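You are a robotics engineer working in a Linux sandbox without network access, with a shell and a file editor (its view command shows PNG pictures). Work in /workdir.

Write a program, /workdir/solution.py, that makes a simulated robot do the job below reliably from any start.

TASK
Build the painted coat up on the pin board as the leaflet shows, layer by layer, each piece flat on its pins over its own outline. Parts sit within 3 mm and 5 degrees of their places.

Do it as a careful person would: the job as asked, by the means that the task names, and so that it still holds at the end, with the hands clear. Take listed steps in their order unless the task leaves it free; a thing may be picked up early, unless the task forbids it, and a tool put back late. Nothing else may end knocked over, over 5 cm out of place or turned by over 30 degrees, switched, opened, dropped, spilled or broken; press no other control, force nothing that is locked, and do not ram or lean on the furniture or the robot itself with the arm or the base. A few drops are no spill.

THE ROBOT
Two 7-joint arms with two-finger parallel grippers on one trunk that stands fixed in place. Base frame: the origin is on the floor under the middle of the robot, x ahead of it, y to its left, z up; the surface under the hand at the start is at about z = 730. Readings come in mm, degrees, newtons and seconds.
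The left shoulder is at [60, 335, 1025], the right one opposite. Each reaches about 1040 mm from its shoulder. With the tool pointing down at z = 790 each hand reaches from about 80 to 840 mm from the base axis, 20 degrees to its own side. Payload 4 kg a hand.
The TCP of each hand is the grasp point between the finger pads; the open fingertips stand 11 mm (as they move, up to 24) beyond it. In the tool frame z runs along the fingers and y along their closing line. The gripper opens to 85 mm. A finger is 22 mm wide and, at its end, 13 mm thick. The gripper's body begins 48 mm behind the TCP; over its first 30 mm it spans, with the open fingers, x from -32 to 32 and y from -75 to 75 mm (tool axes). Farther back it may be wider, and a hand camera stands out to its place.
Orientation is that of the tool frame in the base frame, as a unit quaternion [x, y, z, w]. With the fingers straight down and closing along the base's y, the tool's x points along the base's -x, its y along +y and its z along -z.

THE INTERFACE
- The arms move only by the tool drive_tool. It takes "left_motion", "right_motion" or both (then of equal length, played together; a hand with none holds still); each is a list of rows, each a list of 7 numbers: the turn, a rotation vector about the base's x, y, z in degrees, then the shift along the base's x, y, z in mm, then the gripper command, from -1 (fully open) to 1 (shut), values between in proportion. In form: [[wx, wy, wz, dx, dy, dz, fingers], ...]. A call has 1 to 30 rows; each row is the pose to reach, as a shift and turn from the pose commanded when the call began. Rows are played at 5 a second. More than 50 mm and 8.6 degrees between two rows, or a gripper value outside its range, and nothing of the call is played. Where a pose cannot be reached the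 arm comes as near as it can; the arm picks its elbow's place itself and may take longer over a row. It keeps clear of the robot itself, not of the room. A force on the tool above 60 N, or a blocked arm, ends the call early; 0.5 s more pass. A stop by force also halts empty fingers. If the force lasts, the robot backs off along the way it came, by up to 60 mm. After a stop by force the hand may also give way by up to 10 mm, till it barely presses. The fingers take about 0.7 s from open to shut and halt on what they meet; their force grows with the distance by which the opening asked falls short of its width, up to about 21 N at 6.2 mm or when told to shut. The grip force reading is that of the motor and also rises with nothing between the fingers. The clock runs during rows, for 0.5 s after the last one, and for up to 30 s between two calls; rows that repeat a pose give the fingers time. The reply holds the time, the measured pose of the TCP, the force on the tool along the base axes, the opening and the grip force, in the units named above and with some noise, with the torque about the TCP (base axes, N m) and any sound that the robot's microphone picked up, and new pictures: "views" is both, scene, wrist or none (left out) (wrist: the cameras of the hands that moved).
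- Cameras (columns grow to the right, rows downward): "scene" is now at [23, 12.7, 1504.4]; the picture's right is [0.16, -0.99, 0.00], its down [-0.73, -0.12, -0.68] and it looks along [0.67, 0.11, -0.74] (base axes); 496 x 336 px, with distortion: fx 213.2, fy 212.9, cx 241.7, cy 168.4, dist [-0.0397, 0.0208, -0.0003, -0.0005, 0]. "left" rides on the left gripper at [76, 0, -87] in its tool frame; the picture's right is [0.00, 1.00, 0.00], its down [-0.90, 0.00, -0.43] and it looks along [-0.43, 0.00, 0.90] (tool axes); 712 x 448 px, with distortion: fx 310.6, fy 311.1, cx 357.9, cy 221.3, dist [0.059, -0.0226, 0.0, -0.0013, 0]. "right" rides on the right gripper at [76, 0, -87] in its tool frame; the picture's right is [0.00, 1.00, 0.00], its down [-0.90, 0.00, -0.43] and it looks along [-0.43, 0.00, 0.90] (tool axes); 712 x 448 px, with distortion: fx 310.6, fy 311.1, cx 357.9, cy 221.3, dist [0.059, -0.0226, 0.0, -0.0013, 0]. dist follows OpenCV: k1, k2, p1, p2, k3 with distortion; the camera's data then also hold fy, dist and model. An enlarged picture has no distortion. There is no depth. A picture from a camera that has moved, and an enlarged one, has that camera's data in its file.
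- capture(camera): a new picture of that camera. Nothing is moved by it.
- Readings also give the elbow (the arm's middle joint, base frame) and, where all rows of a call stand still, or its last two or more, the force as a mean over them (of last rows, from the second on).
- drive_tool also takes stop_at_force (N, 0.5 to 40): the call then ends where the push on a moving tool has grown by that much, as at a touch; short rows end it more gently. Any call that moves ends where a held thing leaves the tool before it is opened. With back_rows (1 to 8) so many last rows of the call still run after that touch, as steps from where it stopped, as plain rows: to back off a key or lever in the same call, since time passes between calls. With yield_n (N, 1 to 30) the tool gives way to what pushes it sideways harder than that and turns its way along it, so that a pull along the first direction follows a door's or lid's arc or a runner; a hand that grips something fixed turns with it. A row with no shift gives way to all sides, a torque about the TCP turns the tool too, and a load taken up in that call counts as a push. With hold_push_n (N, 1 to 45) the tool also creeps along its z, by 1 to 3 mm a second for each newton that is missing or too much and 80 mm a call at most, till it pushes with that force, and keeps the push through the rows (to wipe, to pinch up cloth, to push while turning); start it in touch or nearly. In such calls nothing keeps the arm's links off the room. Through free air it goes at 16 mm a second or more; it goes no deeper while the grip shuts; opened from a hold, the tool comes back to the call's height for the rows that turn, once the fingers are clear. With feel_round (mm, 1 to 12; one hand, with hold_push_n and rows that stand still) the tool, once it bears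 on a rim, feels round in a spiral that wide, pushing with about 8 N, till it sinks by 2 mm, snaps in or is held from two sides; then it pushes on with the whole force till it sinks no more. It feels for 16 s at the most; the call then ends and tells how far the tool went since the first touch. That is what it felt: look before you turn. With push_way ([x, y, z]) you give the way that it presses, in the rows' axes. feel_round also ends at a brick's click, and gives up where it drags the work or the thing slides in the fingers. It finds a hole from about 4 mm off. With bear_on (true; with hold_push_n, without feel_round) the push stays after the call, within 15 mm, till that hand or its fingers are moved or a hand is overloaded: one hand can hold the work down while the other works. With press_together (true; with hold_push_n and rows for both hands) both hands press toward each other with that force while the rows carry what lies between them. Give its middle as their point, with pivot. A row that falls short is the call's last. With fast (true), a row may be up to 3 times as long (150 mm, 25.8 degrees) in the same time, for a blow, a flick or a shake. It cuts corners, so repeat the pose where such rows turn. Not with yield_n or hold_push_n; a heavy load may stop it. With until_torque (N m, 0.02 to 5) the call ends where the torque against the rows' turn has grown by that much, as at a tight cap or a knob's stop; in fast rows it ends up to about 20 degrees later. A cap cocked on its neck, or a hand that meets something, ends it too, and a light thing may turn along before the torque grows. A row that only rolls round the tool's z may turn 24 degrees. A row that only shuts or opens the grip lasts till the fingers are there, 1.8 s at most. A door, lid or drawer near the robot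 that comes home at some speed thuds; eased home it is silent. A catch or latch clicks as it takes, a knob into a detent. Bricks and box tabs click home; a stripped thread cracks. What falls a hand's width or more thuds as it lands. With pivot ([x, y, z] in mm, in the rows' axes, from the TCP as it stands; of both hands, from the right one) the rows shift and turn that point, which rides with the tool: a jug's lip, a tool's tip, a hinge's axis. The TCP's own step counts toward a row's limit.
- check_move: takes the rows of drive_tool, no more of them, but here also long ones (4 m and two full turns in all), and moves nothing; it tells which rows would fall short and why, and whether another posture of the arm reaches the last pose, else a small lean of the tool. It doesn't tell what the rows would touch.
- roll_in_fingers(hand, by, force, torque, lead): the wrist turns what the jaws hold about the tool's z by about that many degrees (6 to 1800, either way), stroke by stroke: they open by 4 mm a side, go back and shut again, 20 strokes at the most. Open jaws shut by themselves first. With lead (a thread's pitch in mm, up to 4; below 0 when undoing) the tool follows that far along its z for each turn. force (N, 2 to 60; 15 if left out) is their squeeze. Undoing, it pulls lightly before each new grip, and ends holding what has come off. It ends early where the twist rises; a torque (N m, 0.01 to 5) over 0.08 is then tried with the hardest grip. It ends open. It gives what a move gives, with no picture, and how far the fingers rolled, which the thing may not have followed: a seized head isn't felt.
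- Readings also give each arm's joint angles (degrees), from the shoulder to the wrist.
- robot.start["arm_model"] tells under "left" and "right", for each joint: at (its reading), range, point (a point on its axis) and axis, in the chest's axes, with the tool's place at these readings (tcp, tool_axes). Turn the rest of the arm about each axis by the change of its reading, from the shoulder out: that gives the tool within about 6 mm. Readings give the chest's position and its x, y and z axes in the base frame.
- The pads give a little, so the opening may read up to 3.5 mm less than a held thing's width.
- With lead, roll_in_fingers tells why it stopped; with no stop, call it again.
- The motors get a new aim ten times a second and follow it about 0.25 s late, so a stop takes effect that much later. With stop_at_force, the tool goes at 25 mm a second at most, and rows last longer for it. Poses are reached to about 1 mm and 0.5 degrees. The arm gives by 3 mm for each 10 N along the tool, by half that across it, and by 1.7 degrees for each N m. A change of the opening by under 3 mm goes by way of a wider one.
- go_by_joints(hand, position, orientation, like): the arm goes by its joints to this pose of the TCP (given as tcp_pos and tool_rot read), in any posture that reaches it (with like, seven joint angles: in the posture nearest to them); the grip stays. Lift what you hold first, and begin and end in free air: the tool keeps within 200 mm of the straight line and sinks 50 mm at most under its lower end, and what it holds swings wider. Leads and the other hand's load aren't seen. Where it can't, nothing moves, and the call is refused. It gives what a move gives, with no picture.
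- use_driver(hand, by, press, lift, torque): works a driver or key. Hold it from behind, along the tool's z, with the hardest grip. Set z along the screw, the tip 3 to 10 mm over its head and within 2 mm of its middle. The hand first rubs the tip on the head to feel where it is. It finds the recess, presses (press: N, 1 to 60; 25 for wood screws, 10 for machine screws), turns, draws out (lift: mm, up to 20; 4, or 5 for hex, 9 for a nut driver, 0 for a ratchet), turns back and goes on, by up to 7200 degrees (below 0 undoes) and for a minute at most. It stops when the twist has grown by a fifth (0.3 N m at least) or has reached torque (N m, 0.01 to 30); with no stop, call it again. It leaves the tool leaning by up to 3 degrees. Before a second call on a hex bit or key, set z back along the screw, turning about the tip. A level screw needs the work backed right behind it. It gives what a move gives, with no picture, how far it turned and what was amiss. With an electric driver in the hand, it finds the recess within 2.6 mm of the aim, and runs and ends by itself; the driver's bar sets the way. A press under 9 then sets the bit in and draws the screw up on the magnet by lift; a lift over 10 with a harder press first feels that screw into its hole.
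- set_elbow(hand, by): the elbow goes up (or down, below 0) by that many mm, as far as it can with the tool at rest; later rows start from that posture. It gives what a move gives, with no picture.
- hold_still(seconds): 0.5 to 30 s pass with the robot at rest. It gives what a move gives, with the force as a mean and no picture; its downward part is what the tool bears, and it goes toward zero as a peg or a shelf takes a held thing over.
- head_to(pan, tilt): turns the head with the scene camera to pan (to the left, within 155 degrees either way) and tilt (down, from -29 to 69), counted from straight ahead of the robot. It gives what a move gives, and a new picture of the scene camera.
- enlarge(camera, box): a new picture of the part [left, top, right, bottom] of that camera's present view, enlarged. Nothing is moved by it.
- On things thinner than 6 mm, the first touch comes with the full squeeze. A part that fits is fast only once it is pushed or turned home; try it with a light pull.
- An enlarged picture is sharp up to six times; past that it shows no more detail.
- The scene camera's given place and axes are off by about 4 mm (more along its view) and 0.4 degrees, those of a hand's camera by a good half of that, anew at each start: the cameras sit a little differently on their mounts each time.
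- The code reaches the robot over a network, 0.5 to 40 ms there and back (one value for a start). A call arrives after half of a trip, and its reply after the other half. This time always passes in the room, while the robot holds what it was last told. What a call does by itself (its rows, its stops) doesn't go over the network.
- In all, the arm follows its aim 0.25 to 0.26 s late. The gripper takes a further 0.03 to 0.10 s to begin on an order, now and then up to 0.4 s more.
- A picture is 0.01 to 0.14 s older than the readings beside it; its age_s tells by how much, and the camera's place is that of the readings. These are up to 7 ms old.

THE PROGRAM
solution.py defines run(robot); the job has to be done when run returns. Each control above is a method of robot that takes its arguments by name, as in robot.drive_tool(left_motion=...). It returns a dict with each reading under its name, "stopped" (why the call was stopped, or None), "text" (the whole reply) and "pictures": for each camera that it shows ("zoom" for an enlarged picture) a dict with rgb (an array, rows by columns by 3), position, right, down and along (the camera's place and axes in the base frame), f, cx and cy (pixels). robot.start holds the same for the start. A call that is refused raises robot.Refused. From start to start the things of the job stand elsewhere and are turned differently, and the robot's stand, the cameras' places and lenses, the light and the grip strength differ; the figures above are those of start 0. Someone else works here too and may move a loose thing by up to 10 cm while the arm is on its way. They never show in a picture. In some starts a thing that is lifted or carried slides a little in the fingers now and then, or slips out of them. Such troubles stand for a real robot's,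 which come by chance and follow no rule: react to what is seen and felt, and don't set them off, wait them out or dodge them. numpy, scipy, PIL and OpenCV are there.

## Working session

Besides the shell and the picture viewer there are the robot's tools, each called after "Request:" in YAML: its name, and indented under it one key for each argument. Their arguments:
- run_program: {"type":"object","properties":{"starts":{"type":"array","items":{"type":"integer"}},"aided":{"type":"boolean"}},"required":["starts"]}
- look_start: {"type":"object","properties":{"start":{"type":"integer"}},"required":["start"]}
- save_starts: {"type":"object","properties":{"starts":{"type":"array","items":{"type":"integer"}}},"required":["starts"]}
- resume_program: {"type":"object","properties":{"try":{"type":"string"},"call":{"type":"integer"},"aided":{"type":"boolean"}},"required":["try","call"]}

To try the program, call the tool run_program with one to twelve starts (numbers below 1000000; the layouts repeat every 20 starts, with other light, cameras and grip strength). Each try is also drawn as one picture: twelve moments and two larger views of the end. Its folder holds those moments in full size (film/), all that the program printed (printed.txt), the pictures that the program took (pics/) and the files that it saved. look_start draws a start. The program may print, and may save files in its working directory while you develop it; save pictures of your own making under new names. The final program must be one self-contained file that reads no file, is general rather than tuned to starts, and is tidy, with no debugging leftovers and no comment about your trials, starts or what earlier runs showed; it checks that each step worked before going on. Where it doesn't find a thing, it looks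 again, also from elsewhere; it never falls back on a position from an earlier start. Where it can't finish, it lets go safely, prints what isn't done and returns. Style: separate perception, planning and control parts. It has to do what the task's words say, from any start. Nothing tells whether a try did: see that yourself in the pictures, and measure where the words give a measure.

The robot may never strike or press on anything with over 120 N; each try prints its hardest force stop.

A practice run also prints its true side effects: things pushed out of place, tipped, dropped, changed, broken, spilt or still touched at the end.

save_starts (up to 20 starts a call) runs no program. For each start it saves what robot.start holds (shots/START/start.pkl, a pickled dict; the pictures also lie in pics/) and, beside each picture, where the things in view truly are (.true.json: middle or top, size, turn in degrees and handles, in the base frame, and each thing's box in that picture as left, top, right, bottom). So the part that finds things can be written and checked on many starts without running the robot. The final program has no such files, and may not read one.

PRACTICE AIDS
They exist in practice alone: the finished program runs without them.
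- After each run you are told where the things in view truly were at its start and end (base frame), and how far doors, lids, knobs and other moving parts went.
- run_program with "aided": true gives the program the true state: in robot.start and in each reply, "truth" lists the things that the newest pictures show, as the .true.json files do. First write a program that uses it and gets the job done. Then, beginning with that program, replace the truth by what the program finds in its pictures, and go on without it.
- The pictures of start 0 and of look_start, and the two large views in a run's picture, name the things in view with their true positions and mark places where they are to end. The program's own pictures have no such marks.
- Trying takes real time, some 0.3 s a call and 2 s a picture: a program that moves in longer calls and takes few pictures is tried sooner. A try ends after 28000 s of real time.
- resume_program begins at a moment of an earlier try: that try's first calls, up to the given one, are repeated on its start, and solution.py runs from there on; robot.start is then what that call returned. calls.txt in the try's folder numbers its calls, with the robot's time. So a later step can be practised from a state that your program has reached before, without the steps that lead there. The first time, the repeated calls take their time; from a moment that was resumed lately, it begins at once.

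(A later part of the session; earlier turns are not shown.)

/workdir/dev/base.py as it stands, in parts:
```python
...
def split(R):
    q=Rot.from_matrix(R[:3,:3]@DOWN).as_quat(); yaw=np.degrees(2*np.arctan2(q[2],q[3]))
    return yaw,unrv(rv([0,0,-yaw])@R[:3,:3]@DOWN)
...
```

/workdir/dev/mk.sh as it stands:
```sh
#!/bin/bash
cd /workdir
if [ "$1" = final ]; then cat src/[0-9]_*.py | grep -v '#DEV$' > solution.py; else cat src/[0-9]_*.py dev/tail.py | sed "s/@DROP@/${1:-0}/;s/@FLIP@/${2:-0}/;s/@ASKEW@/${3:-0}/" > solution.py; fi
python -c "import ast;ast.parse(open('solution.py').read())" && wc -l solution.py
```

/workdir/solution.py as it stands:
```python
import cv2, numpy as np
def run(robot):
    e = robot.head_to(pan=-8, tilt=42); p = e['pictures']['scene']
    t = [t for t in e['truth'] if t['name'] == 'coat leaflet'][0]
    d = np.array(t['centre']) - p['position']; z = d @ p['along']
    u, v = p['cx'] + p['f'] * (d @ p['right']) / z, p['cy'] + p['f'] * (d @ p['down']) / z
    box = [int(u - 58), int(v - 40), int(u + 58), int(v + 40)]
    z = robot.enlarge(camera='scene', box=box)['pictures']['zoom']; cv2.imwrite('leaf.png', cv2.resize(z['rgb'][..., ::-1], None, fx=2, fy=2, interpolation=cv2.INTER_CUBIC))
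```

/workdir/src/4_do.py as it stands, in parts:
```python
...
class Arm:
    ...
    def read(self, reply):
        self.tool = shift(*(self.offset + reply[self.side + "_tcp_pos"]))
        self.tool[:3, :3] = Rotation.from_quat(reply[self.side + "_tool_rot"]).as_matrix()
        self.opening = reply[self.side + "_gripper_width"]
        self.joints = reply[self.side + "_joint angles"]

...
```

View /workdir/runs/032_start37/leaf.png

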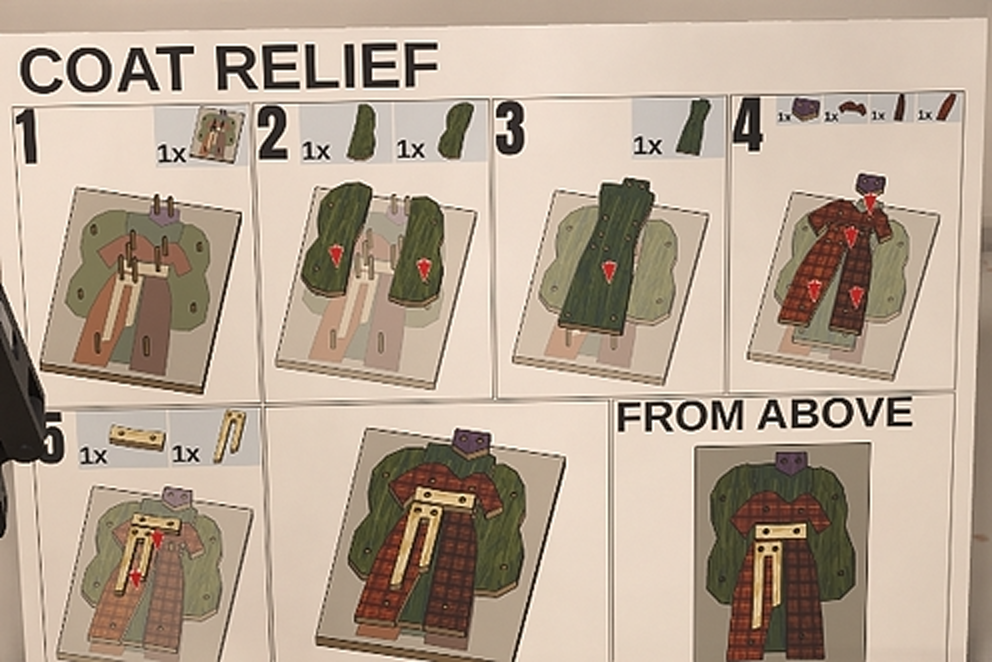

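```bash
cd /workdir && dev/mk.sh final && cat > dev/lint.py <<'EOF'
import ast,re,collections
src=open('/workdir/solution.py').read(); T=ast.parse(src)
for i,l in enumerate(src.split('\n'),1):
    if len(l)>100 or l!=l.rstrip(): print(i,len(l),l.strip()[:110])
loads=collections.Counter()
for n in ast.walk(T):
    if isinstance(n,ast.Name) and isinstance(n.ctx,ast.Load): loads[n.id]+=1
    if isinstance(n,ast.Attribute) and isinstance(n.ctx,ast.Load): loads[n.attr]+=1
defs=set()
for n in ast.walk(T):
    if isinstance(n,(ast.FunctionDef,ast.ClassDef)): defs.add(n.name)
    if isinstance(n,ast.Name) and isinstance(n.ctx,ast.Store): defs.add(n.id)
    if isinstance(n,ast.Attribute) and isinstance(n.ctx,ast.Store): defs.add(n.attr)
    if isinstance(n,(ast.Import,ast.ImportFrom)): defs|={(a.asname or a.name) for a in n.names}
print('unused',sorted(d for d in defs if not loads[d]))
import builtins
args={a.arg for n in ast.walk(T) if isinstance(n,ast.arguments) for a in n.args+n.kwonlyargs+[x for x in (n.vararg,n.kwarg) if x]}|{n.name for n in ast.walk(T) if isinstance(n,ast.ExceptHandler)}
print('undefined',sorted({n.id for n in ast.walk(T) if isinstance(n,ast.Name)}-defs-args-set(dir(builtins))))
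for f in ast.walk(T):
    if isinstance(f,ast.FunctionDef):
        st={n.id for n in ast.walk(f) if isinstance(n,ast.Name) and isinstance(n.ctx,ast.Store)}|{a.arg for a in f.args.args}
        ld={n.id for n in ast.walk(f) if isinstance(n,ast.Name) and isinstance(n.ctx,ast.Load)}
        if st-ld-{'_','self'}: print('local unused',f.name,st-ld-{'_','self'})
EOF
python dev/lint.py
```

```text
2157 solution.py
284 104 points, normals = (raised(part[depth_inside(hull, points) < 2.0]) for part in (points, normals))
336 102 return Face(self, rectangle(*size[:2]), shift(*size * (0.5, 0.5, 0.0) - high) @ body, size[2])
500 103 misfits = {kind: np.array([(((colour - np.float32(c)) / COLOUR_SPREAD) ** 2).sum(-1) for c in own])
503 101 weights = {kind: np.exp(-0.5 * (misfit - least)).sum(axis=0) for kind, misfit in misfits.items()}
766 101 spin, way = cv2.solvePnPRefineLM(*problem, *cv2.solvePnP(*problem, flags=cv2.SOLVEPNP_SQPNP)[1:])
842 103 self.middle = self.corner + self.CELL * np.argwhere(parts == parts.flat[core.argmax()]).mean(0)
848 101 scores = self.shares.take(np.ravel_multi_index(np.int32(cells).T, self.shares.shape, "clip"))
895 101 return min(((face, pose @ inv(face.body)) for face in piece.faces), key=lambda way: tilt(way[1]))
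991 101 return depth_inside(BOARD, apply(inv(self.board) @ self.loose[face], face.corners)).max() > 0
1010 101 return [(LEAFLET_SOLID, self.leaflet @ shift(z=10.0)), (WALL_SOLID, self.mat @ shift(z=FAR))]
1182 101 for flip, pitch, spare in grid((0.0, 180.0), np.union1d(pitches, -pitches), (0.0, 1.5, 3.0)):
1296 102 + 4.0 * sum(gap(spot @ tool, goal) < 120.0 for goal in load.tried), spot))
1421 101 """Poses at the right heights for some that a view suggests; those off the table are left out."""
1512 101 if norm(way[:2]) + lever * np.radians(abs(way[5])) < 0.65 and gap(goal, self.tool) < 2.0:
1737 101 if len(marks.spots) > (len(self.brushwork[piece].spots) if piece in self.brushwork else 120):
1743 102 found = arm and any(self.measure(arm, piece, one) for one in self.look_over(arm, piece, pose))
1747 104 """Measures a piece that may lie any way up near a point; gives the arm that saw it, or None."""
1788 103 matches = sorted((match for chart in charts for match in chart.find(piece.polygon, piece.paint)
1874 101 if fit.quality > 0.5 and (is_home(piece, inv(piece.place) @ fit.pose) or len(views) > 2):
1883 101 views = [self.board_view(None, twist, raised(BOARD, 20.0)) for twist in (90.0, 180.0, 270.0)]
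2015 104 """Pushes a piece onto its pins and down with shut fingers; tells whether it felt to be home."""
2017 102 middle = np.average(piece.holes, axis=0, weights=np.maximum(hole_heights(piece, offset), 2.0))
unused ['_', 'run']
undefined []
```

```bash
cd /workdir && ls && ls dev bak && dev/mk.sh final && python dev/lint.py && wc -l solution.py src/*
```

```text
bak
dev
pics
runs
shots
solution.py
src
start0
bak:
018.py
src_021
src_024
src_025

dev:
a.png
b.png
b1.pkl
b1.py
b2.pkl
b2.py
b3.py
base.py
c1.pkl
c1.py
c2.pkl
c2.py
c3.pkl
c3.py
c3b.pkl
c4.pkl
c4.py
c5.pkl
c5.py
c6.py
cal.pkl
e20.py
e21.py
e22.py
e23.py
e24.py
e25.py
e26.py
e27.py
e28.py
e29.py
e30.py
e31.py
e32.py
ed.py
joints.pkl
k1.py
k2.py
ld.py
lg.sh
lint.py
mk.sh
n0.txt
n1.txt
o0.txt
o1.txt
old.txt
ortho.png
p1.py
p20.py
poly2.pkl
r1.py
r2.py
r3.py
replay.py
rp.py
s1.py
s2.py
scenes.png
sh.py
sl.py
survey.pkl
t0.py
t1.py
t10.py
t11.py
t2.py
t20.py
t21.py
t22.py
t23.py
t24.py
t25.py
t26.py
t27.py
t28.py
t29.py
t3.py
t30.py
t31.py
t32.py
t4.py
t40.py
t41.py
t42.py
t43.py
t5.py
t6.py
t7.py
t8.py
t9.py
tail.py
u1.py
upd.py
vis.py
x_drag.py
x_leaf.py
2157 solution.py
284 104 points, normals = (raised(part[depth_inside(hull, points) < 2.0]) for part in (points, normals))
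336 102 return Face(self, rectangle(*size[:2]), shift(*size * (0.5, 0.5, 0.0) - high) @ body, size[2])
500 103 misfits = {kind: np.array([(((colour - np.float32(c)) / COLOUR_SPREAD) ** 2).sum(-1) for c in own])
503 101 weights = {kind: np.exp(-0.5 * (misfit - least)).sum(axis=0) for kind, misfit in misfits.items()}
766 101 spin, way = cv2.solvePnPRefineLM(*problem, *cv2.solvePnP(*problem, flags=cv2.SOLVEPNP_SQPNP)[1:])
842 103 self.middle = self.corner + self.CELL * np.argwhere(parts == parts.flat[core.argmax()]).mean(0)
848 101 scores = self.shares.take(np.ravel_multi_index(np.int32(cells).T, self.shares.shape, "clip"))
895 101 return min(((face, pose @ inv(face.body)) for face in piece.faces), key=lambda way: tilt(way[1]))
991 101 return depth_inside(BOARD, apply(inv(self.board) @ self.loose[face], face.corners)).max() > 0
1010 101 return [(LEAFLET_SOLID, self.leaflet @ shift(z=10.0)), (WALL_SOLID, self.mat @ shift(z=FAR))]
1182 101 for flip, pitch, spare in grid((0.0, 180.0), np.union1d(pitches, -pitches), (0.0, 1.5, 3.0)):
1296 102 + 4.0 * sum(gap(spot @ tool, goal) < 120.0 for goal in load.tried), spot))
1421 101 """Poses at the right heights for some that a view suggests; those off the table are left out."""
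1512 101 if norm(way[:2]) + lever * np.radians(abs(way[5])) < 0.65 and gap(goal, self.tool) < 2.0:
1737 101 if len(marks.spots) > (len(self.brushwork[piece].spots) if piece in self.brushwork else 120):
1743 102 found = arm and any(self.measure(arm, piece, one) for one in self.look_over(arm, piece, pose))
1747 104 """Measures a piece that may lie any way up near a point; gives the arm that saw it, or None."""
1788 103 matches = sorted((match for chart in charts for match in chart.find(piece.polygon, piece.paint)
1874 101 if fit.quality > 0.5 and (is_home(piece, inv(piece.place) @ fit.pose) or len(views) > 2):
1883 101 views = [self.board_view(None, twist, raised(BOARD, 20.0)) for twist in (90.0, 180.0, 270.0)]
2015 104 """Pushes a piece onto its pins and down with shut fingers; tells whether it felt to be home."""
2017 102 middle = np.average(piece.holes, axis=0, weights=np.maximum(hole_heights(piece, offset), 2.0))
unused ['_', 'run']
undefined []
  2157 solution.py
   390 src/1_head.py
   510 src/2_see.py
   487 src/3_plan.py
   809 src/4_do.py
  4353 total
```

```bash
cd /workdir && cat src/1_head.py && cat src/2_see.py | head -420
```

```text
"""Builds the painted coat on the pin board, layer by layer.

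Sections: the kit, geometry, perception, planning, control. Lengths are in mm
and angles in degrees; a pose is a 4 x 4 matrix.
"""
from collections import defaultdict, namedtuple
from contextlib import suppress
from functools import cached_property, lru_cache, partial
from itertools import cycle
from operator import attrgetter

import cv2
import numpy as np
from numpy.linalg import inv, norm
from scipy.linalg import block_diag
from scipy.ndimage import gaussian_filter, label
from scipy.spatial.transform import Rotation

# ----------------------------------------------------------------------------
# The kit, as the leaflet and the print on the board show it.
# Board frame: origin in the middle of the top face, y toward the collar.
# ----------------------------------------------------------------------------

TABLE_HEIGHT = 730.0
MAT_SIZE = (700.0, 340.0, 8.0)
BOARD_SIZE = (155.8, 209.9, 12.0)
BOARD_MIDDLE = (0.25, 0.1)
BOARD_HEIGHT = TABLE_HEIGHT + MAT_SIZE[2] + BOARD_SIZE[2]
LEAFLET_SIZE, LEAFLET_LEAN = (420.0, 297.0), 27.0
THICKNESS, HOLE_RADIUS, PIN_RADIUS = 9.0, 2.35, 2.0
PIN_TIP = 2.0  # how far a pin stands out of the last piece on it
TALLEST = 50.0  # a piece that stands higher on its edge topples

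# The workplace in the frame of the mat: the table top, and the shelf and walls beside it.
TABLE = np.array([(-440, -205), (905, -205), (905, 490), (-440, 490)])
WALLS = np.array([(-1500, 170), (-425, 170), (-425, 470), (885, 470), (885, -1000),
                  (1500, -1000), (1500, 1000), (-1500, 1000)])

# x, y and height of each pin.
PINS = np.array([
    (1.29, 90.82, 29), (14.21, 90.83, 29), (-53.28, 57.07, 11), (47.96, 55.91, 11),
    (-53.33, -19.41, 11), (54.71, -16.09, 11), (-13.93, 45.81, 29), (17.01, 44.14, 29),
    (-13.95, 25.0, 38), (13.64, 24.99, 38), (-18.46, 8.69, 38), (-5.5, 8.67, 38),
    (-26.27, -80.24, 29), (19.81, -75.73, 29)])

# Name, layer, paint, pins and outline of each piece, in the order of building.
KIT = [
    ("left sleeve", 1, "green", (2, 4), [
        (-31.87, 88.64), (-44.30, 85.23), (-56.70, 75.11), (-64.05, 60.46), (-63.49, 38.05),
        (-58.01, 19.96), (-66.35, -1.37), (-66.96, -28.37), (-54.57, -41.93), (-37.77, -45.34),
        (-21.79, -40.82), (-23.79, 20.85), (-19.39, 43.79), (-18.32, 84.09)]),
    ("right sleeve", 1, "green", (3, 5), [
        (34.50, 84.09), (20.84, 80.66), (23.33, 37.54), (20.76, -38.54), (36.59, -41.99),
        (53.55, -40.84), (67.08, -27.35), (66.62, 2.70), (57.06, 28.89), (59.24, 43.52),
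        (54.84, 64.80), (45.76, 78.43)]),
    ("underlayer", 2, "green", (0, 1, 6, 7, 8, 9, 10, 11, 12, 13), [
        (-4.79, 97.67), (-6.33, 88.77), (-25.60, 87.44), (-25.88, 71.46), (-20.94, 43.73),
        (-23.28, 22.10), (-29.30, -12.74), (-34.67, -88.24), (-33.44, -90.13), (29.98, -90.23),
        (31.30, -88.11), (26.64, -13.25), (20.89, 20.11), (22.72, 43.99), (27.20, 65.62),
        (28.37, 82.91), (20.65, 86.38), (19.95, 97.59)]),
    ("bodice", 3, "red", (6, 7), [
        (-16.14, 63.12), (-27.60, 57.97), (-47.11, 36.82), (-32.44, 18.23), (-24.40, 33.41),
        (23.30, 33.43), (24.94, 36.49), (32.90, 21.12), (44.69, 31.18), (33.47, 51.24),
        (24.39, 60.36), (15.69, 57.67), (6.42, 50.26), (-6.09, 61.51)]),
    ("collar", 3, "violet", (0, 1), [
        (-6.02, 98.64), (-6.09, 84.10), (7.48, 76.17), (22.14, 85.21), (21.01, 98.65)]),
    ("chestnut skirt panel", 3, "red", (8, 10, 11, 12), [
        (-22.51, 31.39), (-23.64, 20.14), (-29.94, 8.42), (-37.21, -12.01), (-42.48, -33.67),
        (-45.69, -63.85), (-48.29, -98.29), (-16.10, -97.69), (-11.92, -72.00), (-3.61, -28.65),
        (0.30, 5.62), (-0.32, 31.33)]),
    ("brown skirt panel", 3, "red", (9, 13), [
        (1.49, 31.22), (3.55, -23.01), (6.54, -97.04), (40.87, -98.09), (38.16, -58.60),
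        (31.84, -7.23), (26.36, 8.11), (21.13, 19.18), (21.56, 31.24)]),
    ("belt", 4, "cream", (8, 9), [
        (-23.54, 31.76), (-23.51, 18.20), (0.00, 17.66), (23.21, 18.21), (22.64, 32.35),
        (-0.93, 30.68)]),
    ("belt ties", 4, "cream", (10, 11), [
        (-24.04, 15.56), (-26.18, -68.47), (-17.67, -65.57), (-14.99, 1.86), (-7.93, 1.85),
        (-7.55, -47.68), (0.46, -43.69), (0.69, 15.45)]),
]

# Colours as (log R/G, log B/G, log G), counted from the colour of the mat.
COLOURS = {
    "green": [(-0.08, -0.40, -0.20), (-0.12, -0.21, -0.20), (-0.09, -0.10, -0.10)],
    "red": [(0.53, -0.25, -0.50), (0.35, -0.15, -0.62), (0.24, -0.08, -0.30)],
    "violet": [(0.20, 0.21, -0.40), (0.19, 0.08, -0.95)],
    "cream": [(0.09, -0.29, 0.25), (0.04, -0.21, 0.40), (-0.03, -0.14, 0.50)],
    "wood": [(0.16, -0.31, 0.20), (0.18, -0.34, -0.10)], "shaded wood": [(0.20, -0.35, -0.70)],
    "mat": [(0.0, 0.0, 0.0)], "table": [(0.04, -0.08, 0.20)],
    "shadow": [(0.02, -0.04, -0.70)], "white": [(0.01, -0.03, 0.47)],
}
COLOUR_SPREAD = np.float32([0.05, 0.06, 0.25])

# Weights on log R, G, B that are higher on a surface than on what lies around it.
CONTRASTS = {
    "green": [(-2.0, 3.0, -1.0)], "red": [(2.0, -3.0, 1.0)], "violet": [(0.5, -2.5, 2.0)],
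    "cream": [(-0.7, 2.1, -0.7), (-3.0, 5.0, -2.0)], "white": [(0.0, 0.0, 1.0)],
    "mat": [(-3.0, 0.0, 3.0)], "light": [(0.15, 0.15, 0.15)],
}

# Weights on log R, G, B that tell bare wood from cream paint, and what they give for each.
HUE, WOOD_HUE, CREAM_HUE = (1.0, -1.43, 0.43), 0.03, -0.025


# ----------------------------------------------------------------------------
# Geometry
# ----------------------------------------------------------------------------

CIRCLE = np.array([(np.cos(k * np.pi / 6), np.sin(k * np.pi / 6)) for k in range(12)])


def shift(x=0.0, y=0.0, z=0.0):
    pose = np.eye(4)
    pose[:3, 3] = x, y, z
    return pose


def turn(x=0.0, y=0.0, z=0.0):
    """The pose that turns by this rotation vector."""
    pose = np.eye(4)
    pose[:3, :3] = cv2.Rodrigues(np.radians([x, y, z]))[0]
    return pose


def frame(x_axis, y_axis, z_axis, origin):
    pose = shift(*origin)
    pose[:3, :3] = Rotation.from_matrix(np.array([x_axis, y_axis, z_axis]).T).as_matrix()
    return pose


def at(pose, origin):
    """The same orientation at another place."""
    return shift(*(np.asarray(origin) - pose[:3, 3])) @ pose


def apply(pose, points):
    return np.asarray(points) @ pose[:3, :3].T + pose[:3, 3]


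def rotation_vector(pose):
    return Rotation.from_matrix(pose[:3, :3]).as_rotvec(degrees=True)


def difference(pose, start):
    """Shift and turn, about the parent's axes, that lead from start to pose."""
    return np.r_[pose[:3, 3] - start[:3, 3], rotation_vector(pose @ inv(start))]


def nudged(pose, step):
    return at(turn(*step[3:]) @ pose, pose[:3, 3] + step[:3])


def gap(pose, other):
    """How far two poses are apart, a degree counting as about a millimetre."""
    step = difference(pose, other)
    return norm(step[:3]) + 50.0 * np.radians(norm(step[3:]))


def unit(vectors):
    return vectors / norm(vectors, axis=-1, keepdims=True)


def wrap(angle):
    return (angle + 180.0) % 360.0 - 180.0


def heading(pose):
    return np.degrees(np.arctan2(pose[1, 0] - pose[0, 1], pose[0, 0] + pose[1, 1]))


def tilt(pose):
    return np.degrees(np.arccos(np.clip(pose[2, 2], -1.0, 1.0)))


def levelled(pose):
    return at(turn(z=heading(pose)), pose[:3, 3])


def raised(points, z=0.0):
    """Points of a plane as points in space."""
    points = np.asarray(points, float)
    return np.concatenate([points, np.full(points.shape[:-1] + (1,), z)], axis=-1)


def rectangle(width, height):
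    return np.array([(-1, -1), (1, -1), (1, 1), (-1, 1)]) * [width / 2, height / 2]


def grid(*axes):
    return np.stack(np.meshgrid(*axes, indexing="ij"), axis=-1).reshape(-1, len(axes))


def sides(polygon):
    """Start, direction, outward normal and length of each side."""
    for start, end in zip(polygon, np.roll(polygon, -1, axis=0)):
        length = norm(end - start)
        along = (end - start) / length
        yield start, along, np.array([along[1], -along[0]]), length


def rim(polygon, spacing, trim=0.0):
    """Points along a polygon's sides, with their outward normals."""
    points, normals = [], []
    for start, along, normal, length in sides(polygon):
        if length > 2.5 * trim:
            steps = np.linspace(trim, length - trim, max(2, int(length / spacing) + 1))
            points.append(start + steps[:, None] * along)
            normals.append(np.tile(normal, (len(steps), 1)))
    return np.concatenate(points), np.concatenate(normals)


def depth_inside(polygon, points):
    """How far each point lies inside a polygon (below 0: outside)."""
    contour = np.asarray(polygon, np.float32)
    return np.array([cv2.pointPolygonTest(contour, (float(p[0]), float(p[1])), True)
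                     for p in points])


def fill(image, polygon, value):
    cv2.fillPoly(image, [np.round(np.clip(polygon, -1e4, 1e4) * 16).astype(np.int32)],
                 value, shift=4)


def box(xs, ys, zs):
    return grid(*[np.array(ends, float) for ends in (xs, ys, zs)])


def fingertip(opening):
    """How far the fingertips stand beyond the TCP."""
    return np.sqrt(57.15 ** 2 - (opening / 2 - 5.5) ** 2) - 32.9


def hand_blocks(opening):
    """The hand as boxes in the tool frame: fingers, their links, then the rest."""
    tip, half = fingertip(opening), opening / 2
    paired = [((-11, 11), (half, half + 13.5), (tip - 37, tip)),
              ((-15, 15), (half, half + 32), (tip - 56, tip - 37)),
              ((-20, 20), (half, 75), (-85, -33))]
    blocks = [box(xs, side * np.array(ys), zs) for xs, ys, zs in paired for side in (1, -1)]
    return blocks + [box((-20, 20), (-half - 1, half + 1), (-80, -46)),
                     box((-62, 100), (-25, 25), (-125, -78)),
                     box((-50, 50), (-50, 50), (-300, -85))]


class Edges:
    """Edge points of a flat face; the contrast falls along their normals.

    An outline is a list of such edges. Where a wall under the face looks like
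    the face, its foot is the edge on the side toward the camera.
    """

    def __init__(self, contrast, rims, wall=0.0):
        self.contrast, self.wall = contrast, wall
        self.points, self.normals = (raised(np.concatenate(part)) for part in zip(*rims))

    def seen_from(self, eye):
        """The points, their normals and the directions of the edge."""
        facing = ((eye - self.points) * self.normals).sum(axis=1) > 0
        points = self.points - np.outer(facing, (0.0, 0.0, self.wall))
        return points, self.normals, np.cross((0.0, 0.0, 1.0), self.normals)


class Holes(Edges):
    """The rims of the holes through a slab, on the side that is seen."""

    def __init__(self, holes):
        super().__init__("light", [(hole + HOLE_RADIUS * CIRCLE, -CIRCLE) for hole in holes])

    def seen_from(self, eye):
        facing = unit(eye)[2]
        points, normals, along = (part[:None if abs(facing) > 0.3 else 1]
                                  for part in super().seen_from(eye))
        return points - (0.0, 0.0, THICKNESS * (facing < 0)), normals, along


class Silhouette:
    """The edges at which a slab ends against whatever lies behind it."""

    contrast = "body"

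    def __init__(self, polygon):
        hull = cv2.convexHull(np.float32(polygon))[:, 0]
        points, normals = rim(polygon, 1.5, trim=1.0)
        points, normals = (raised(part[depth_inside(hull, points) < 2.0]) for part in (points, normals))
        up = np.tile((0.0, 0.0, 1.0), (len(points), 1))
        walls = raised([normal for _, _, normal, _ in sides(hull)])
        parts = [(points, normals, up), (points - THICKNESS * up, normals, -up)]
        parts += [(raised(hull, -depth), walls, np.roll(walls, 1, axis=0))
                  for depth in np.arange(1.5, THICKNESS, 1.5)]
        self.points, *self.faces = map(np.concatenate, zip(*parts))

    def seen_from(self, eye):
        """The points between a seen face and a hidden one, with their normals and directions."""
        one, other = ((face * (eye - self.points)).sum(axis=1) for face in self.faces)
        normals = abs(other[:, None]) * self.faces[0] + abs(one[:, None]) * self.faces[1]
        edge = one * other < 0
        return self.points[edge], unit(normals[edge]), unit(np.cross(*self.faces)[edge])


class Face:
    """A side of a piece that can lie uppermost; its frame lies in the middle of it.

    body is the pose of the painted side in that frame.
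    """

    def __init__(self, piece, polygon, body, thickness=THICKNESS):
        self.piece, self.polygon, self.body, self.thickness = piece, polygon, body, thickness
        self.radius = norm(polygon, axis=1).max()
        self.corners = apply(body, np.r_[raised(piece.polygon), raised(piece.polygon, -THICKNESS)])
        cells = grid(*[np.arange(-self.radius, self.radius, 3.0)] * 2)
        self.inside = cells[depth_inside(polygon, cells) > 1.0]
        self.underside = raised(np.r_[self.inside, rim(polygon, 3.0)[0]], -thickness)


class Piece(Face):
    """A piece of the coat, as its painted face."""

    def __init__(self, name, layer, paint, pins, outline):
        moments = cv2.moments(np.array(outline, np.float32))
        middle = np.array([moments["m10"], moments["m01"]]) / moments["m00"]
        super().__init__(self, np.array(outline) - middle, np.eye(4))
        self.name, self.paint, self.place = name, paint, shift(*middle, layer * THICKNESS)
        self.holes = PINS[list(pins), :2] - middle
        self.entries = PINS[list(pins), 2] - (layer - 1) * THICKNESS  # pin tips over its place
        self.edge = rim(self.polygon, np.clip(self.radius / 35, 0.8, 2.0), trim=1.0)
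        self.outline = [Edges(paint, [self.edge]), Holes(self.holes)]
        self.silhouette = [Silhouette(self.polygon), Holes(self.holes)]
        back = Face(self, self.polygon[::-1] * (-1, 1), shift(z=-THICKNESS) @ turn(y=180.0))
        self.faces = [self, back, *map(self.stand, footings(self.polygon))]

    def stand(self, down):
        """The top of the box around the piece as it stands on the side with this normal."""
        body = inv(frame((down[1], -down[0], 0.0), (0.0, 0.0, 1.0), (*-down, 0.0), np.zeros(3)))
        corners = apply(body, self.corners)
        high, size = corners.max(axis=0), np.ptp(corners, axis=0)
        return Face(self, rectangle(*size[:2]), shift(*size * (0.5, 0.5, 0.0) - high) @ body, size[2])


def footings(polygon):
    """The normals of the sides on which a piece may stand."""
    found, hull = [], cv2.approxPolyDP(cv2.convexHull(np.float32(polygon)), 0.8, True)[:, 0]
    for start, along, normal, length in sides(hull):
        stable = 3.0 < -start @ along < length - 3.0 and np.ptp(polygon @ normal) < TALLEST
        if stable and all(normal @ other < 0.95 for other in found):
            found.append(normal)
    return found


def distance(face, pose, other):
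    """How far a piece's corners are apart in two poses."""
    return norm(apply(pose, face.corners) - apply(other, face.corners), axis=1).max()
< truncated lines 352-532 >
...-1, 2)
        if polygon is None or not keys:
            return Marks(raised(spots), traits)
        inside = depth_inside(polygon, spots) > 1.5
        return Marks(raised(spots[inside]), traits[inside])

    def stamp(self, polygons, angle, radius):
        """Polygons, turned by an angle, on a square of the chart's scale."""
        half = int(np.ceil(radius / self.cell))
        fine = np.zeros((3 * (2 * half + 1),) * 2, np.float32)
        for polygon in polygons:
            turned = polygon @ turn(z=angle)[:2, :2].T
            fill(fine, 3 * (turned / self.cell + half) + 1, 1.0)
        return cv2.resize(fine, None, fx=1 / 3, fy=1 / 3, interpolation=cv2.INTER_AREA)

    def search(self, image, patterns, window, apart, count):
        """The best poses within a window for a kernel that is given at several angles."""
        left, top, width, height = window
        part = image[top:top + height, left:left + width]
        scores = np.array([cv2.filter2D(part, -1, kernel, borderType=cv2.BORDER_CONSTANT)
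                           for kernel in patterns.values()])
        best, matches = scores.max(axis=0), []
        for _ in range(count):
            row, column = np.unravel_index(best.argmax(), best.shape)
            spot = shift(*(self.corner + self.cell * np.array([left + column, top + row])))
            angle = list(patterns)[scores[:, row, column].argmax()]
            matches.append(Match(float(best[row, column]), self.plane @ spot @ turn(z=angle)))
            cv2.circle(best, (int(column), int(row)), int(apart / self.cell), -1e6, -1)
        return matches

    def find(self, polygon, kind, ring=6.0):
        """Patches of one kind of surface that have this shape; a score of 1 is perfect."""
        radius, area = norm(polygon, axis=1).max(), cv2.contourArea(np.float32(polygon))
        disc = cv2.getStructuringElement(cv2.MORPH_ELLIPSE, (2 * int(ring / self.cell) + 1,) * 2)
        patterns = {}
        for angle in np.arange(0.0, 360.0, 5 if radius > 40 else 10):
            inside = self.stamp([polygon], angle, radius + ring)
            patterns[angle] = (2 * inside - cv2.dilate(inside, disc)) / inside.sum()
        share, matches = self.shares[kind], []
        patches = cv2.dilate(np.uint8(cv2.blur(share, (3, 3)) > 0.5), disc)
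        for *window, _ in cv2.connectedComponentsWithStats(patches)[2][1:]:
            left, top, width, height = window
            size = share[top:top + height, left:left + width].sum() * self.cell ** 2 / area
            if size > 0.3:
                matches += self.search(share, patterns, window, radius / 2, min(int(size) + 1, 4))
        return sorted(matches, key=score, reverse=True)


def edge_profiles(view, contrast, pose, points, normals, along, offsets):
    """The contrasts across each edge point, at these offsets along its normal."""
    lines = points[:, None] + offsets[None, :, None] * normals[:, None]
    return np.array([np.mean([view.sample(image, apply(pose, lines + side * along[:, None]))
                              for side in (-0.5, 0.0, 0.5)], axis=0)
                     for image in view.contrast(contrast)])


def find_edges(view, contrast, pose, edge, span):
    """Looks within span of each edge point for a step down in a contrast.

    Gives the offset of each step, its height and whether the place is in view.
    """
    pixel = norm(pose[:3, 3] - view.pose[:3, 3]) / view.focal[0]
    step = max(span / 12, pixel / 4)
    reach, width = max(3, round(span / step)), max(2, round(max(span / 3, 2 * pixel) / step))
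    offsets = step * np.arange(-reach - 2 * width, reach + 2 * width + 1)
    values = edge_profiles(view, contrast, pose, *edge, offsets)
    seen = np.isfinite(values[0]).all(axis=1)
    taps = np.arange(-2 * width, 2 * width + 1)
    kernel = -taps * np.exp(-(taps / width) ** 2)
    kernel /= kernel[kernel > 0].sum()
    windows = np.lib.stride_tricks.sliding_window_view(np.nan_to_num(values), len(taps), axis=2)
    fall = (windows @ kernel).max(axis=0)
    near = 1.0 - 0.4 * np.linspace(-1.0, 1.0, fall.shape[1]) ** 2
    peak = np.clip((np.minimum(fall, 0.3) * near + 0.2 * fall).argmax(axis=1), 1, 2 * reach - 1)
    rows = np.arange(len(fall))
    for _ in range(width):
        rise = np.argmax([fall[rows, peak + k] for k in (-1, 0, 1)], axis=0) - 1
        peak = np.clip(peak + rise, 1, 2 * reach - 1)
    before, top, after = (fall[rows, peak + k] for k in (-1, 0, 1))
    fraction = 0.5 * (before - after) / np.minimum(before - 2 * top + after, -1e-9)
    height = np.where(seen & (top >= np.maximum(before, after)), top, 0.0)
    return (peak - reach + np.clip(fraction, -1, 1)) * step, height, seen


def edge_equations(view, edges, pose, span):
    """Linear equations that put a model's edges on those which a view shows.

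    The unknowns are a step of the pose, a step of the camera in its own frame
    and a swelling of the edges.
    """
    edge = edges.seen_from(apply(inv(pose), view.pose[:3, 3]))
    offset, height, seen = find_edges(view, edges.contrast, pose, edge, span)
    model, (normals, along) = apply(pose, edge[0]), np.array(edge[1:]) @ pose[:3, :3].T
    rays = model - view.pose[:3, 3]
    planes = unit(np.cross(along, rays + offset[:, None] * normals))
    axes = view.pose[:3, :3]
    slopes = np.c_[planes, np.radians(np.cross(model - pose[:3, 3], planes)),
                   -planes @ axes, -np.radians(np.cross(rays, planes)) @ axes,
                   (planes * normals).sum(axis=1)]
    return slopes, (planes * rays).sum(axis=1), np.clip(height / 0.15 - 0.2, 0.0, 1.0), seen


def fit_outline(views, outline, pose, spans, slack, anchor=None, axes=np.eye(3), camera_slack=1e-4):
    """Fits an outline's pose to the views, searching ever nearer to it.

    slack tells how far the pose may be from the anchor, along and about the axes.
    With camera_slack the cameras' poses are improved too, by one common step.
    """
    anchor = pose if anchor is None else anchor
    parts = block_diag(axes, axes, np.eye(7)) / np.r_[slack, np.broadcast_to(camera_slack, 6), 0.05]
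    stiffness = parts @ parts.T
    camera, swelling = np.zeros(6), 0.0
    for span in spans:
        slopes, misses, trust, seen = map(np.concatenate, zip(
            *[edge_equations(view, edges, pose, span) for view in views for edges in outline]))
        state = np.r_[difference(pose, anchor), camera, swelling]
        step = np.r_[np.zeros(12), swelling]
        spread = 0.3 * span * np.sqrt(max(seen.sum() / (INDEPENDENT_POINTS * len(views)), 1.0))
        for scale in (span / 2, span / 4, span / 5, span / 6):
            weights = trust / (1 + ((misses + slopes @ step) / scale) ** 2) / spread ** 2
            step = -np.linalg.solve(
                slopes.T @ (weights[:, None] * slopes) + stiffness,
                slopes.T @ (weights * misses) + stiffness @ np.r_[state[:12], 0.0])
        pose, camera, swelling = nudged(pose, step[:6]), camera + step[6:12], step[12]
        if np.any(np.asarray(camera_slack) > 1e-4):
            for view in views:
                view.pose = view.pose @ nudged(np.eye(4), step[6:12])
    agreement = trust * np.exp(-0.5 * ((misses + slopes @ step) / (0.3 * spans[-1])) ** 2)
    return Fit(pose, agreement.sum() / max(seen.sum(), 1), seen.mean())


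def mat_tint(views, board):
    """The colour in which a camera shows the mat around the board."""
    ring = apply(board, raised(rim(BOARD * 1.2, 5.0)[0], -BOARD_SIZE[2]))[None]
    return np.nanmedian(np.concatenate([view.sample(view.logs, ring)[0] for view in views]), axis=0)


def find_board(views, around, size):
    """The white board with the printed coat, within a patch of a level plane."""
    chart = Chart(views, shift(*around), size, 4.0)
    light = np.where(chart.seen, chart.logs[..., 2], np.nanmedian(chart.logs[..., 2]))
    light = light - cv2.blur(light, (25, 25))
    light = light / np.sqrt(cv2.blur(light ** 2, (25, 25)) + 0.005)
    patterns = {}
    for angle in np.arange(0.0, 360.0, 5.0):
        white = chart.stamp([BOARD], angle, 160.0) - chart.stamp(PRINTS, angle, 160.0)
        rest = chart.stamp([BOARD * 1.2], angle, 160.0) - white
        patterns[angle] = white / white.sum() - rest / rest.sum()
    fits = [fit_outline(views, BOARD_OUTLINE, match.pose, (12, 8, 6, 5), FLAT)
            for match in chart.search(light, patterns, (0, 0, *light.shape[::-1]), 60.0, 3)]
    return max(fits, key=lambda fit: fit.quality * fit.seen)


def find_mat(views, board):
    """The mat's pose, with y away from the robot."""
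    chart = Chart(views, board @ shift(z=-BOARD_SIZE[2]), (1100.0, 700.0), 8.0)
    guess = chart.find(MAT, "mat", ring=40.0)[0].pose
    guess = guess @ turn(z=0.0 if guess[0, 1] > 0 else 180.0)
    return fit_outline(views, MAT_OUTLINE, guess, (24, 16, 10, 6, 4), FLAT).pose


def find_leaflet(view, mat):
    """The face of the leaflet behind the mat, from the middle of its foot."""
    points, normals = rim(LEAFLET, 20.0, trim=10.0)
    lean = turn(x=90.0 - LEAFLET_LEAN)
    bands = [apply(lean, raised(points + offset * normals)) for offset in (-5.0, 7.0)]
    spots = raised(grid(np.arange(-250.0, 251.0, 6.0), np.arange(140.0, 340.0, 6.0)))
    facing = mat @ shift(z=-MAT_SIZE[2])
    best = Match(-np.inf, facing)
    for angle in np.arange(-24.0, 25.0, 2.0):
        inner, outer = (view.sample(view.contrast("white")[0],
                                    apply(facing, spots[:, None] + apply(turn(z=angle), band)))
                        for band in bands)
        steps = np.clip(np.nan_to_num(inner - outer), -0.15, 0.15).mean(axis=1)
        if steps.max() > best.score:
            best = Match(steps.max(), facing @ shift(*spots[steps.argmax()]) @ turn(z=angle))
    return best.pose @ lean


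def spot_pieces(chart, pieces, least=0.45):
    """Rough poses of the pieces that a chart shows painted side up, each on its own patch."""
    offers = [(match, piece) for piece in pieces
              for match in chart.find(piece.polygon, piece.paint) if match.score > least]
    found = {}
    for match, piece in sorted(offers, key=lambda offer: -offer[0].score):
        face = apply(match.pose, piece.underside[::4])
        taken = any(np.mean(depth_inside(other.polygon, apply(inv(found[other].pose), face)) > 0)
                    > 0.3 for other in found if other.paint == piece.paint)
        if piece not in found and not taken:
            found[piece] = match
    return found


def measure_face(view, face, guess):
    """A piece's whole pose from a close view, though the guess be rough and its slope unknown."""
    near = np.clip(face.radius / 8, 4.0, 8.0)
    spins = (0, 180) if face.radius > 20.0 else (0, 120, 240)
    best = Fit(guess, 0.0, 0.0)
    for count, slope in enumerate(SLOPES):
        for spin in spins:
            fit = fit_outline([view], face.outline, guess @ turn(*slope) @ turn(z=spin),
                              (near, near, 3.0, 2.0, 1.4, 1.0, 1.0), LOOSE)
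            if fit.quality > best.quality and fit.seen > 0.4 and tilt(fit.pose) < 65.0:
                best = fit
        if best.quality > 0.8 and (count >= 4 or tilt(inv(guess) @ best.pose) < 4.0):
            break
    return best


def steadied(view, face, fit, anchor):
    """Prefers the height and slope of an anchor, since one view tells little of these."""
    firm = fit_outline([view], face.outline, fit.pose, (1.4, 1.0, 1.0), STEADY, anchor)
    note('      steadied', fit.quality, firm.quality, difference(fit.pose, firm.pose))  #DEV
    agree = firm.quality > fit.quality - 0.08 and distance(face, firm.pose, fit.pose) < 3.5
    return firm if agree else fit


def recognise(view, known, plane, size):
    """Finds a face's brushwork near a patch of a plane; the score counts the marks that agree."""
    seen, nothing = Chart([view], plane, size, MARK_CELL).marks(), Match(0, plane)
    if len(seen.spots) < 8:
        return nothing
    pairs = {best.trainIdx: best.queryIdx
             for best, second in cv2.BFMatcher().knnMatch(known.traits, seen.traits, k=2)
             if best.distance < 0.85 * second.distance}
    if len(pairs) < 8:
        return nothing
    model, spots = known.spots[list(pairs.values())], seen.spots[list(pairs)]
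    warp, agree = cv2.estimateAffine2D(model[:, :2].copy(), spots[:, :2].copy(),
                                       ransacReprojThreshold=1.5, maxIters=20000)
    if warp is None or agree.sum() < 8 or not 0.4 < np.linalg.det(warp[:, :2]) < 2.0:
        return nothing
    agree = agree.ravel() > 0
    rays = apply(inv(view.pose) @ plane, spots[agree])
    problem = model[agree], rays[:, :2] / rays[:, 2:], np.eye(3), None
    spin, way = cv2.solvePnPRefineLM(*problem, *cv2.solvePnP(*problem, flags=cv2.SOLVEPNP_SQPNP)[1:])
    return Match(agree.sum(), view.pose @ shift(*way.ravel()) @ turn(*np.degrees(spin.ravel())))


def measure_brushwork(view, face, known, guess):
    """A piece's pose where its outline is lost against its own colour."""
    match = recognise(view, known, at(np.eye(4), guess[:3, 3]), (2 * face.radius + 50.0,) * 2)
    note('      brushwork', match.score, difference(match.pose, guess))  #DEV
    if match.score < 20:
        return Fit(guess, 0.0, 0.0)
    fit = fit_outline([view], face.outline, match.pose, (1.4, 1.0, 1.0), RECOGNISED)
    return fit._replace(quality=max(fit.quality, CLEAR))


def measure_held(view, face, guess, tool):
    """A piece's pose between the pads, which let it slide and swing but not roll."""
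    normal = guess[:3, 2]
    roll = np.degrees(normal @ tool[:3, 1]) * np.cross(tool[:3, 1], normal)
    anchor = nudged(guess, np.r_[np.zeros(3), roll])
    near, far = (fit_outline([view], face.outline, guess, (*wide, 3.0, 2.0, 1.4, 1.0, 1.0),
                             SLIDING, anchor, tool[:3, :3]) for wide in ((), (9.0, 7.0, 5.0)))
    return far if far.quality > near.quality + 0.2 else near


def measure_pinned(views, piece, place):
    """The pose of a piece that is on its pins, and so can only be too high or aslant."""
    return max((fit_outline(views, seated_outline(piece), place @ shift(z=height),
                            (3.0, 2.0, 1.4, 1.0, 1.0), PINNED) for height in (0.0, 5.0)),
               key=quality)


def measure_placed(views, piece):
    """The pose in the board's frame of a piece that ought to be on its pins."""
    pinned = measure_pinned(views, piece, piece.place)
    free = max((fit_outline(views, seated_outline(piece), piece.place @ shift(z=height),
                            (8.0, 6.0, 4.0, 3.0, 2.0, 1.4, 1.0, 1.0), UNPINNED)
                for height in (0.0, 7.0)), key=quality)
    note('      pinned', piece.name, pinned.quality, pinned.seen, difference(pinned.pose, piece.place), 'free', free.quality, difference(free.pose, piece.place))  #DEV
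    return free if free.quality > pinned.quality + 0.12 else pinned


def hue(view, points):
    return np.nanmedian(view.sample(view.logs, points[None])[0] @ HUE)
```

```bash
cd /workdir && sed -n 350,390p src/1_head.py && sed -n 1,145p src/2_see.py
```

```text
    """How far a piece's corners are apart in two poses."""
    return norm(apply(pose, face.corners) - apply(other, face.corners), axis=1).max()


PIECES = [Piece(*entry) for entry in KIT]
BOARD = rectangle(*BOARD_SIZE[:2]) + BOARD_MIDDLE
MAT = rectangle(*MAT_SIZE[:2])
LEAFLET = rectangle(*LEAFLET_SIZE) + (0.0, LEAFLET_SIZE[1] / 2)
PRINTS = [piece.polygon + piece.place[:2, 3] for piece in PIECES]


def board_outline():
    """The edges of the board's white: its rim and the rim of the printed coat."""
    rims = [rim(BOARD, 3.0, trim=3.0)]
    for polygon in PRINTS:
        points, normals = rim(polygon, 2.0, trim=1.0)
        bare = np.max([depth_inside(p, points + 2 * normals) for p in PRINTS], axis=0) < -1.5
        rims.append((points[bare], -normals[bare]))
    return [Edges("white", rims)]


def seated_outline(piece):
    """The edges of a piece in its place that don't border on its own colour."""
    points, normals = piece.edge
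    beyond = points + 2.5 * normals + piece.place[:2, 3]
    plain = np.ones(len(points), bool)
    for other, polygon in zip(PIECES[:PIECES.index(piece)], PRINTS):
        if other.paint == piece.paint:
            plain &= depth_inside(polygon, beyond) < -1.0
    return [Edges(piece.paint, [(points[plain], normals[plain])])]


def covers(upper, piece):
    """Whether one piece lies over another in the finished coat."""
    points = apply(inv(upper.place) @ piece.place, piece.underside)
    return upper.place[2, 3] > piece.place[2, 3] and depth_inside(upper.polygon, points).max() > 0


BOARD_OUTLINE = board_outline()
MAT_OUTLINE = [Edges("mat", [rim(MAT, 6.0, trim=6.0)], wall=MAT_SIZE[2])]


# ----------------------------------------------------------------------------
# Perception
# ----------------------------------------------------------------------------

Fit = namedtuple("Fit", "pose quality seen")
Match = namedtuple("Match", "score pose")
Marks = namedtuple("Marks", "spots traits")
quality, score = attrgetter("quality"), attrgetter("score")

INDEPENDENT_POINTS = 80  # neighbouring edge points err together
SURE, CLEAR = 0.6, 0.75  # qualities of a fit: enough to act on, and beyond doubt
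FAR = 1e6
MARK_CELL = 0.45  # the scale at which brushwork is compared

# How far the shift and the turn of a thing may be from what is expected.
FLAT = (10.0, 10.0, 0.01, 0.01, 0.01, 5.0)
LOOSE = (8.0, 8.0, 5.0, 12.0, 12.0, 15.0)
STEADY = (10.0, 10.0, 0.08, 0.1, 0.1, 5.0)
SLIDING = (8.0, 2.0, 5.0, 0.1, 12.0, 3.0)  # in the axes of the hand that holds it
PINNED = (0.15, 0.15, 4.0, 1.0, 1.0, 0.3)
UNPINNED = (2.0, 2.0, 6.0, 5.0, 5.0, 3.0)
UNMOVED = (0.5, 0.5, 0.08, 0.03, 0.03, 0.2)
RECOGNISED = (0.4, 0.4, 1.0, 1.0, 1.0, 0.3)

# Rotation vectors of the slopes at which a fallen piece is looked for.
SLOPES = [(0.0, 0.0), *(20.0 * CIRCLE[::3]), *(30.0 * CIRCLE[np.arange(12) % 3 > 0]),
          *(45.0 * CIRCLE[::3])]


def camera_pose(picture):
    return frame(picture["right"], picture["down"], picture["along"], picture["position"])


class View:
    """A picture, the pose of its camera and, for each pixel, the height up to which it's hidden."""

    def __init__(self, picture, pose, tint=(0.0, 0.0, 0.0)):
        self.pose = pose
        self.logs = np.log(picture["rgb"].astype(np.float32) + 4.0) - np.float32(tint)
        self.focal = np.array([picture["f"], picture.get("fy", picture["f"])])
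        self.centre = np.array([picture["cx"], picture["cy"]])
        self.distortion = picture.get("dist")
        self.hidden = np.full(self.logs.shape[:2], -FAR, np.float32)
        self.contrasts = {}

    def pixels(self, points):
        """Where points of the base frame lie in the picture."""
        local = apply(inv(self.pose), points)
        plane = np.clip(local[..., :2] / np.maximum(local[..., 2:], 1.0), -2.0, 2.0)
        if self.distortion is not None:
            k1, k2, p1, p2 = self.distortion[:4]
            x, y = plane[..., 0], plane[..., 1]
            r2 = np.minimum(x * x + y * y, 2.2)
            plane = plane * (1 + k1 * r2 + k2 * r2 * r2)[..., None] + np.stack(
                [2 * p1 * x * y + p2 * (r2 + 2 * x * x), p1 * (r2 + 2 * y * y) + 2 * p2 * x * y],
                axis=-1)
        return plane * self.focal + self.centre

    def sample(self, image, points):
        """Values of an image at a table of points; NaN where they aren't seen."""
        pixels = self.pixels(points).astype(np.float32)
        values = cv2.remap(image, pixels, None, cv2.INTER_LINEAR, borderMode=cv2.BORDER_REPLICATE)
        heights = cv2.remap(self.hidden, pixels, None, cv2.INTER_NEAREST, borderValue=FAR)
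        values[heights > points[..., 2]] = np.nan
        return values

    def contrast(self, name):
        """The pictures in which a kind of surface stands out."""
        if name not in self.contrasts:
            self.contrasts[name] = [cv2.GaussianBlur(self.logs @ np.float32(weights), (0, 0), 0.7)
                                    for weights in CONTRASTS[name]]
        return self.contrasts[name]

    def single_out(self, piece, known):
        """Adds the contrast in which all sides of a piece stand out among known ones."""
        shares = colour_shares(cv2.GaussianBlur(self.logs, (0, 0), 1.2))
        wood, paint = shares["wood"] + shares["shaded wood"], 0.7 * shares[piece.paint]
        for face, pose in known.items():
            top = self.cover(face, pose, 0.0)
            self.hidden[top] = np.maximum(self.hidden[top], pose[2, 3] - 5.0)
            paint[top] *= face.piece.paint != piece.paint
            wood[top] *= face.piece.paint != "cream"
        self.contrasts["body"] = [wood + paint]

    def hide(self, corners):
        """Marks what a convex body covers."""
        fill(self.hidden, cv2.convexHull(self.pixels(corners).astype(np.float32))[:, 0], FAR)

    def hide_hand(self, tool, opening):
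        for block in hand_blocks(opening)[:-3]:
            self.hide(apply(tool, block))

    def cover(self, face, pose, depth=1.0):
        """The pixels that show a piece, down to a share of its thickness."""
        top, bottom = np.split(self.pixels(apply(pose, face.corners)), 2)
        mask = np.zeros(self.hidden.shape, np.uint8)
        for share in np.linspace(0.0, depth, 12):
            fill(mask, top + share * (bottom - top), 1)
        return cv2.dilate(mask, np.ones((5, 5), np.uint8)) > 0

    def hide_piece(self, face, pose):
        self.hidden[self.cover(face, pose)] = FAR


def colour_shares(logs):
    """For each kind of surface, how surely each pixel shows it."""
    red, green, blue = np.moveaxis(logs, -1, 0)
    colour = np.stack([red - green, blue - green, green], axis=-1)
    misfits = {kind: np.array([(((colour - np.float32(c)) / COLOUR_SPREAD) ** 2).sum(-1) for c in own])
               for kind, own in COLOURS.items()}
    least = np.concatenate(list(misfits.values())).min(axis=0)
    weights = {kind: np.exp(-0.5 * (misfit - least)).sum(axis=0) for kind, misfit in misfits.items()}
    total = sum(weights.values())
    return {kind: np.nan_to_num(weight / total) for kind, weight in weights.items()}


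class Chart:
    """What some views show of a plane, redrawn to scale."""

    def __init__(self, views, plane, size, cell):
        self.plane, self.cell = plane, cell
        self.corner = -np.array(size) / 2
        xs, ys = (np.arange(-length / 2, length / 2, cell) for length in size)
        points = apply(plane, raised(np.stack(np.meshgrid(xs, ys), axis=-1)))
        layers = np.array([view.sample(view.logs, points) for view in views])
        count = np.isfinite(layers).sum(axis=0).astype(np.float32)
        self.seen = count[..., 0] > 0
        self.logs = np.nansum(layers, axis=0) / np.where(count > 0, count, np.nan)

    @cached_property
    def shares(self):
        return colour_shares(self.logs)

    def marks(self, polygon=None):
        """The spots of brushwork that can be told apart, all or those within a polygon."""
        grey = np.nan_to_num(self.logs.mean(axis=-1), nan=np.nanmean(self.logs))
        grey = cv2.GaussianBlur(grey, (0, 0), 0.5) - cv2.GaussianBlur(grey, (0, 0), 6.5)
        finder = cv2.SIFT_create(contrastThreshold=0.02, edgeThreshold=40)
        keys, traits = finder.detectAndCompute(np.uint8(128 + 127 * np.tanh(grey / 0.2)),
                                               np.uint8(self.seen))
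        spots = self.corner + self.cell * np.array([key.pt for key in keys]).reshape(-1, 2)
        if polygon is None or not keys:
            return Marks(raised(spots), traits)
        inside = depth_inside(polygon, spots) > 1.5
```

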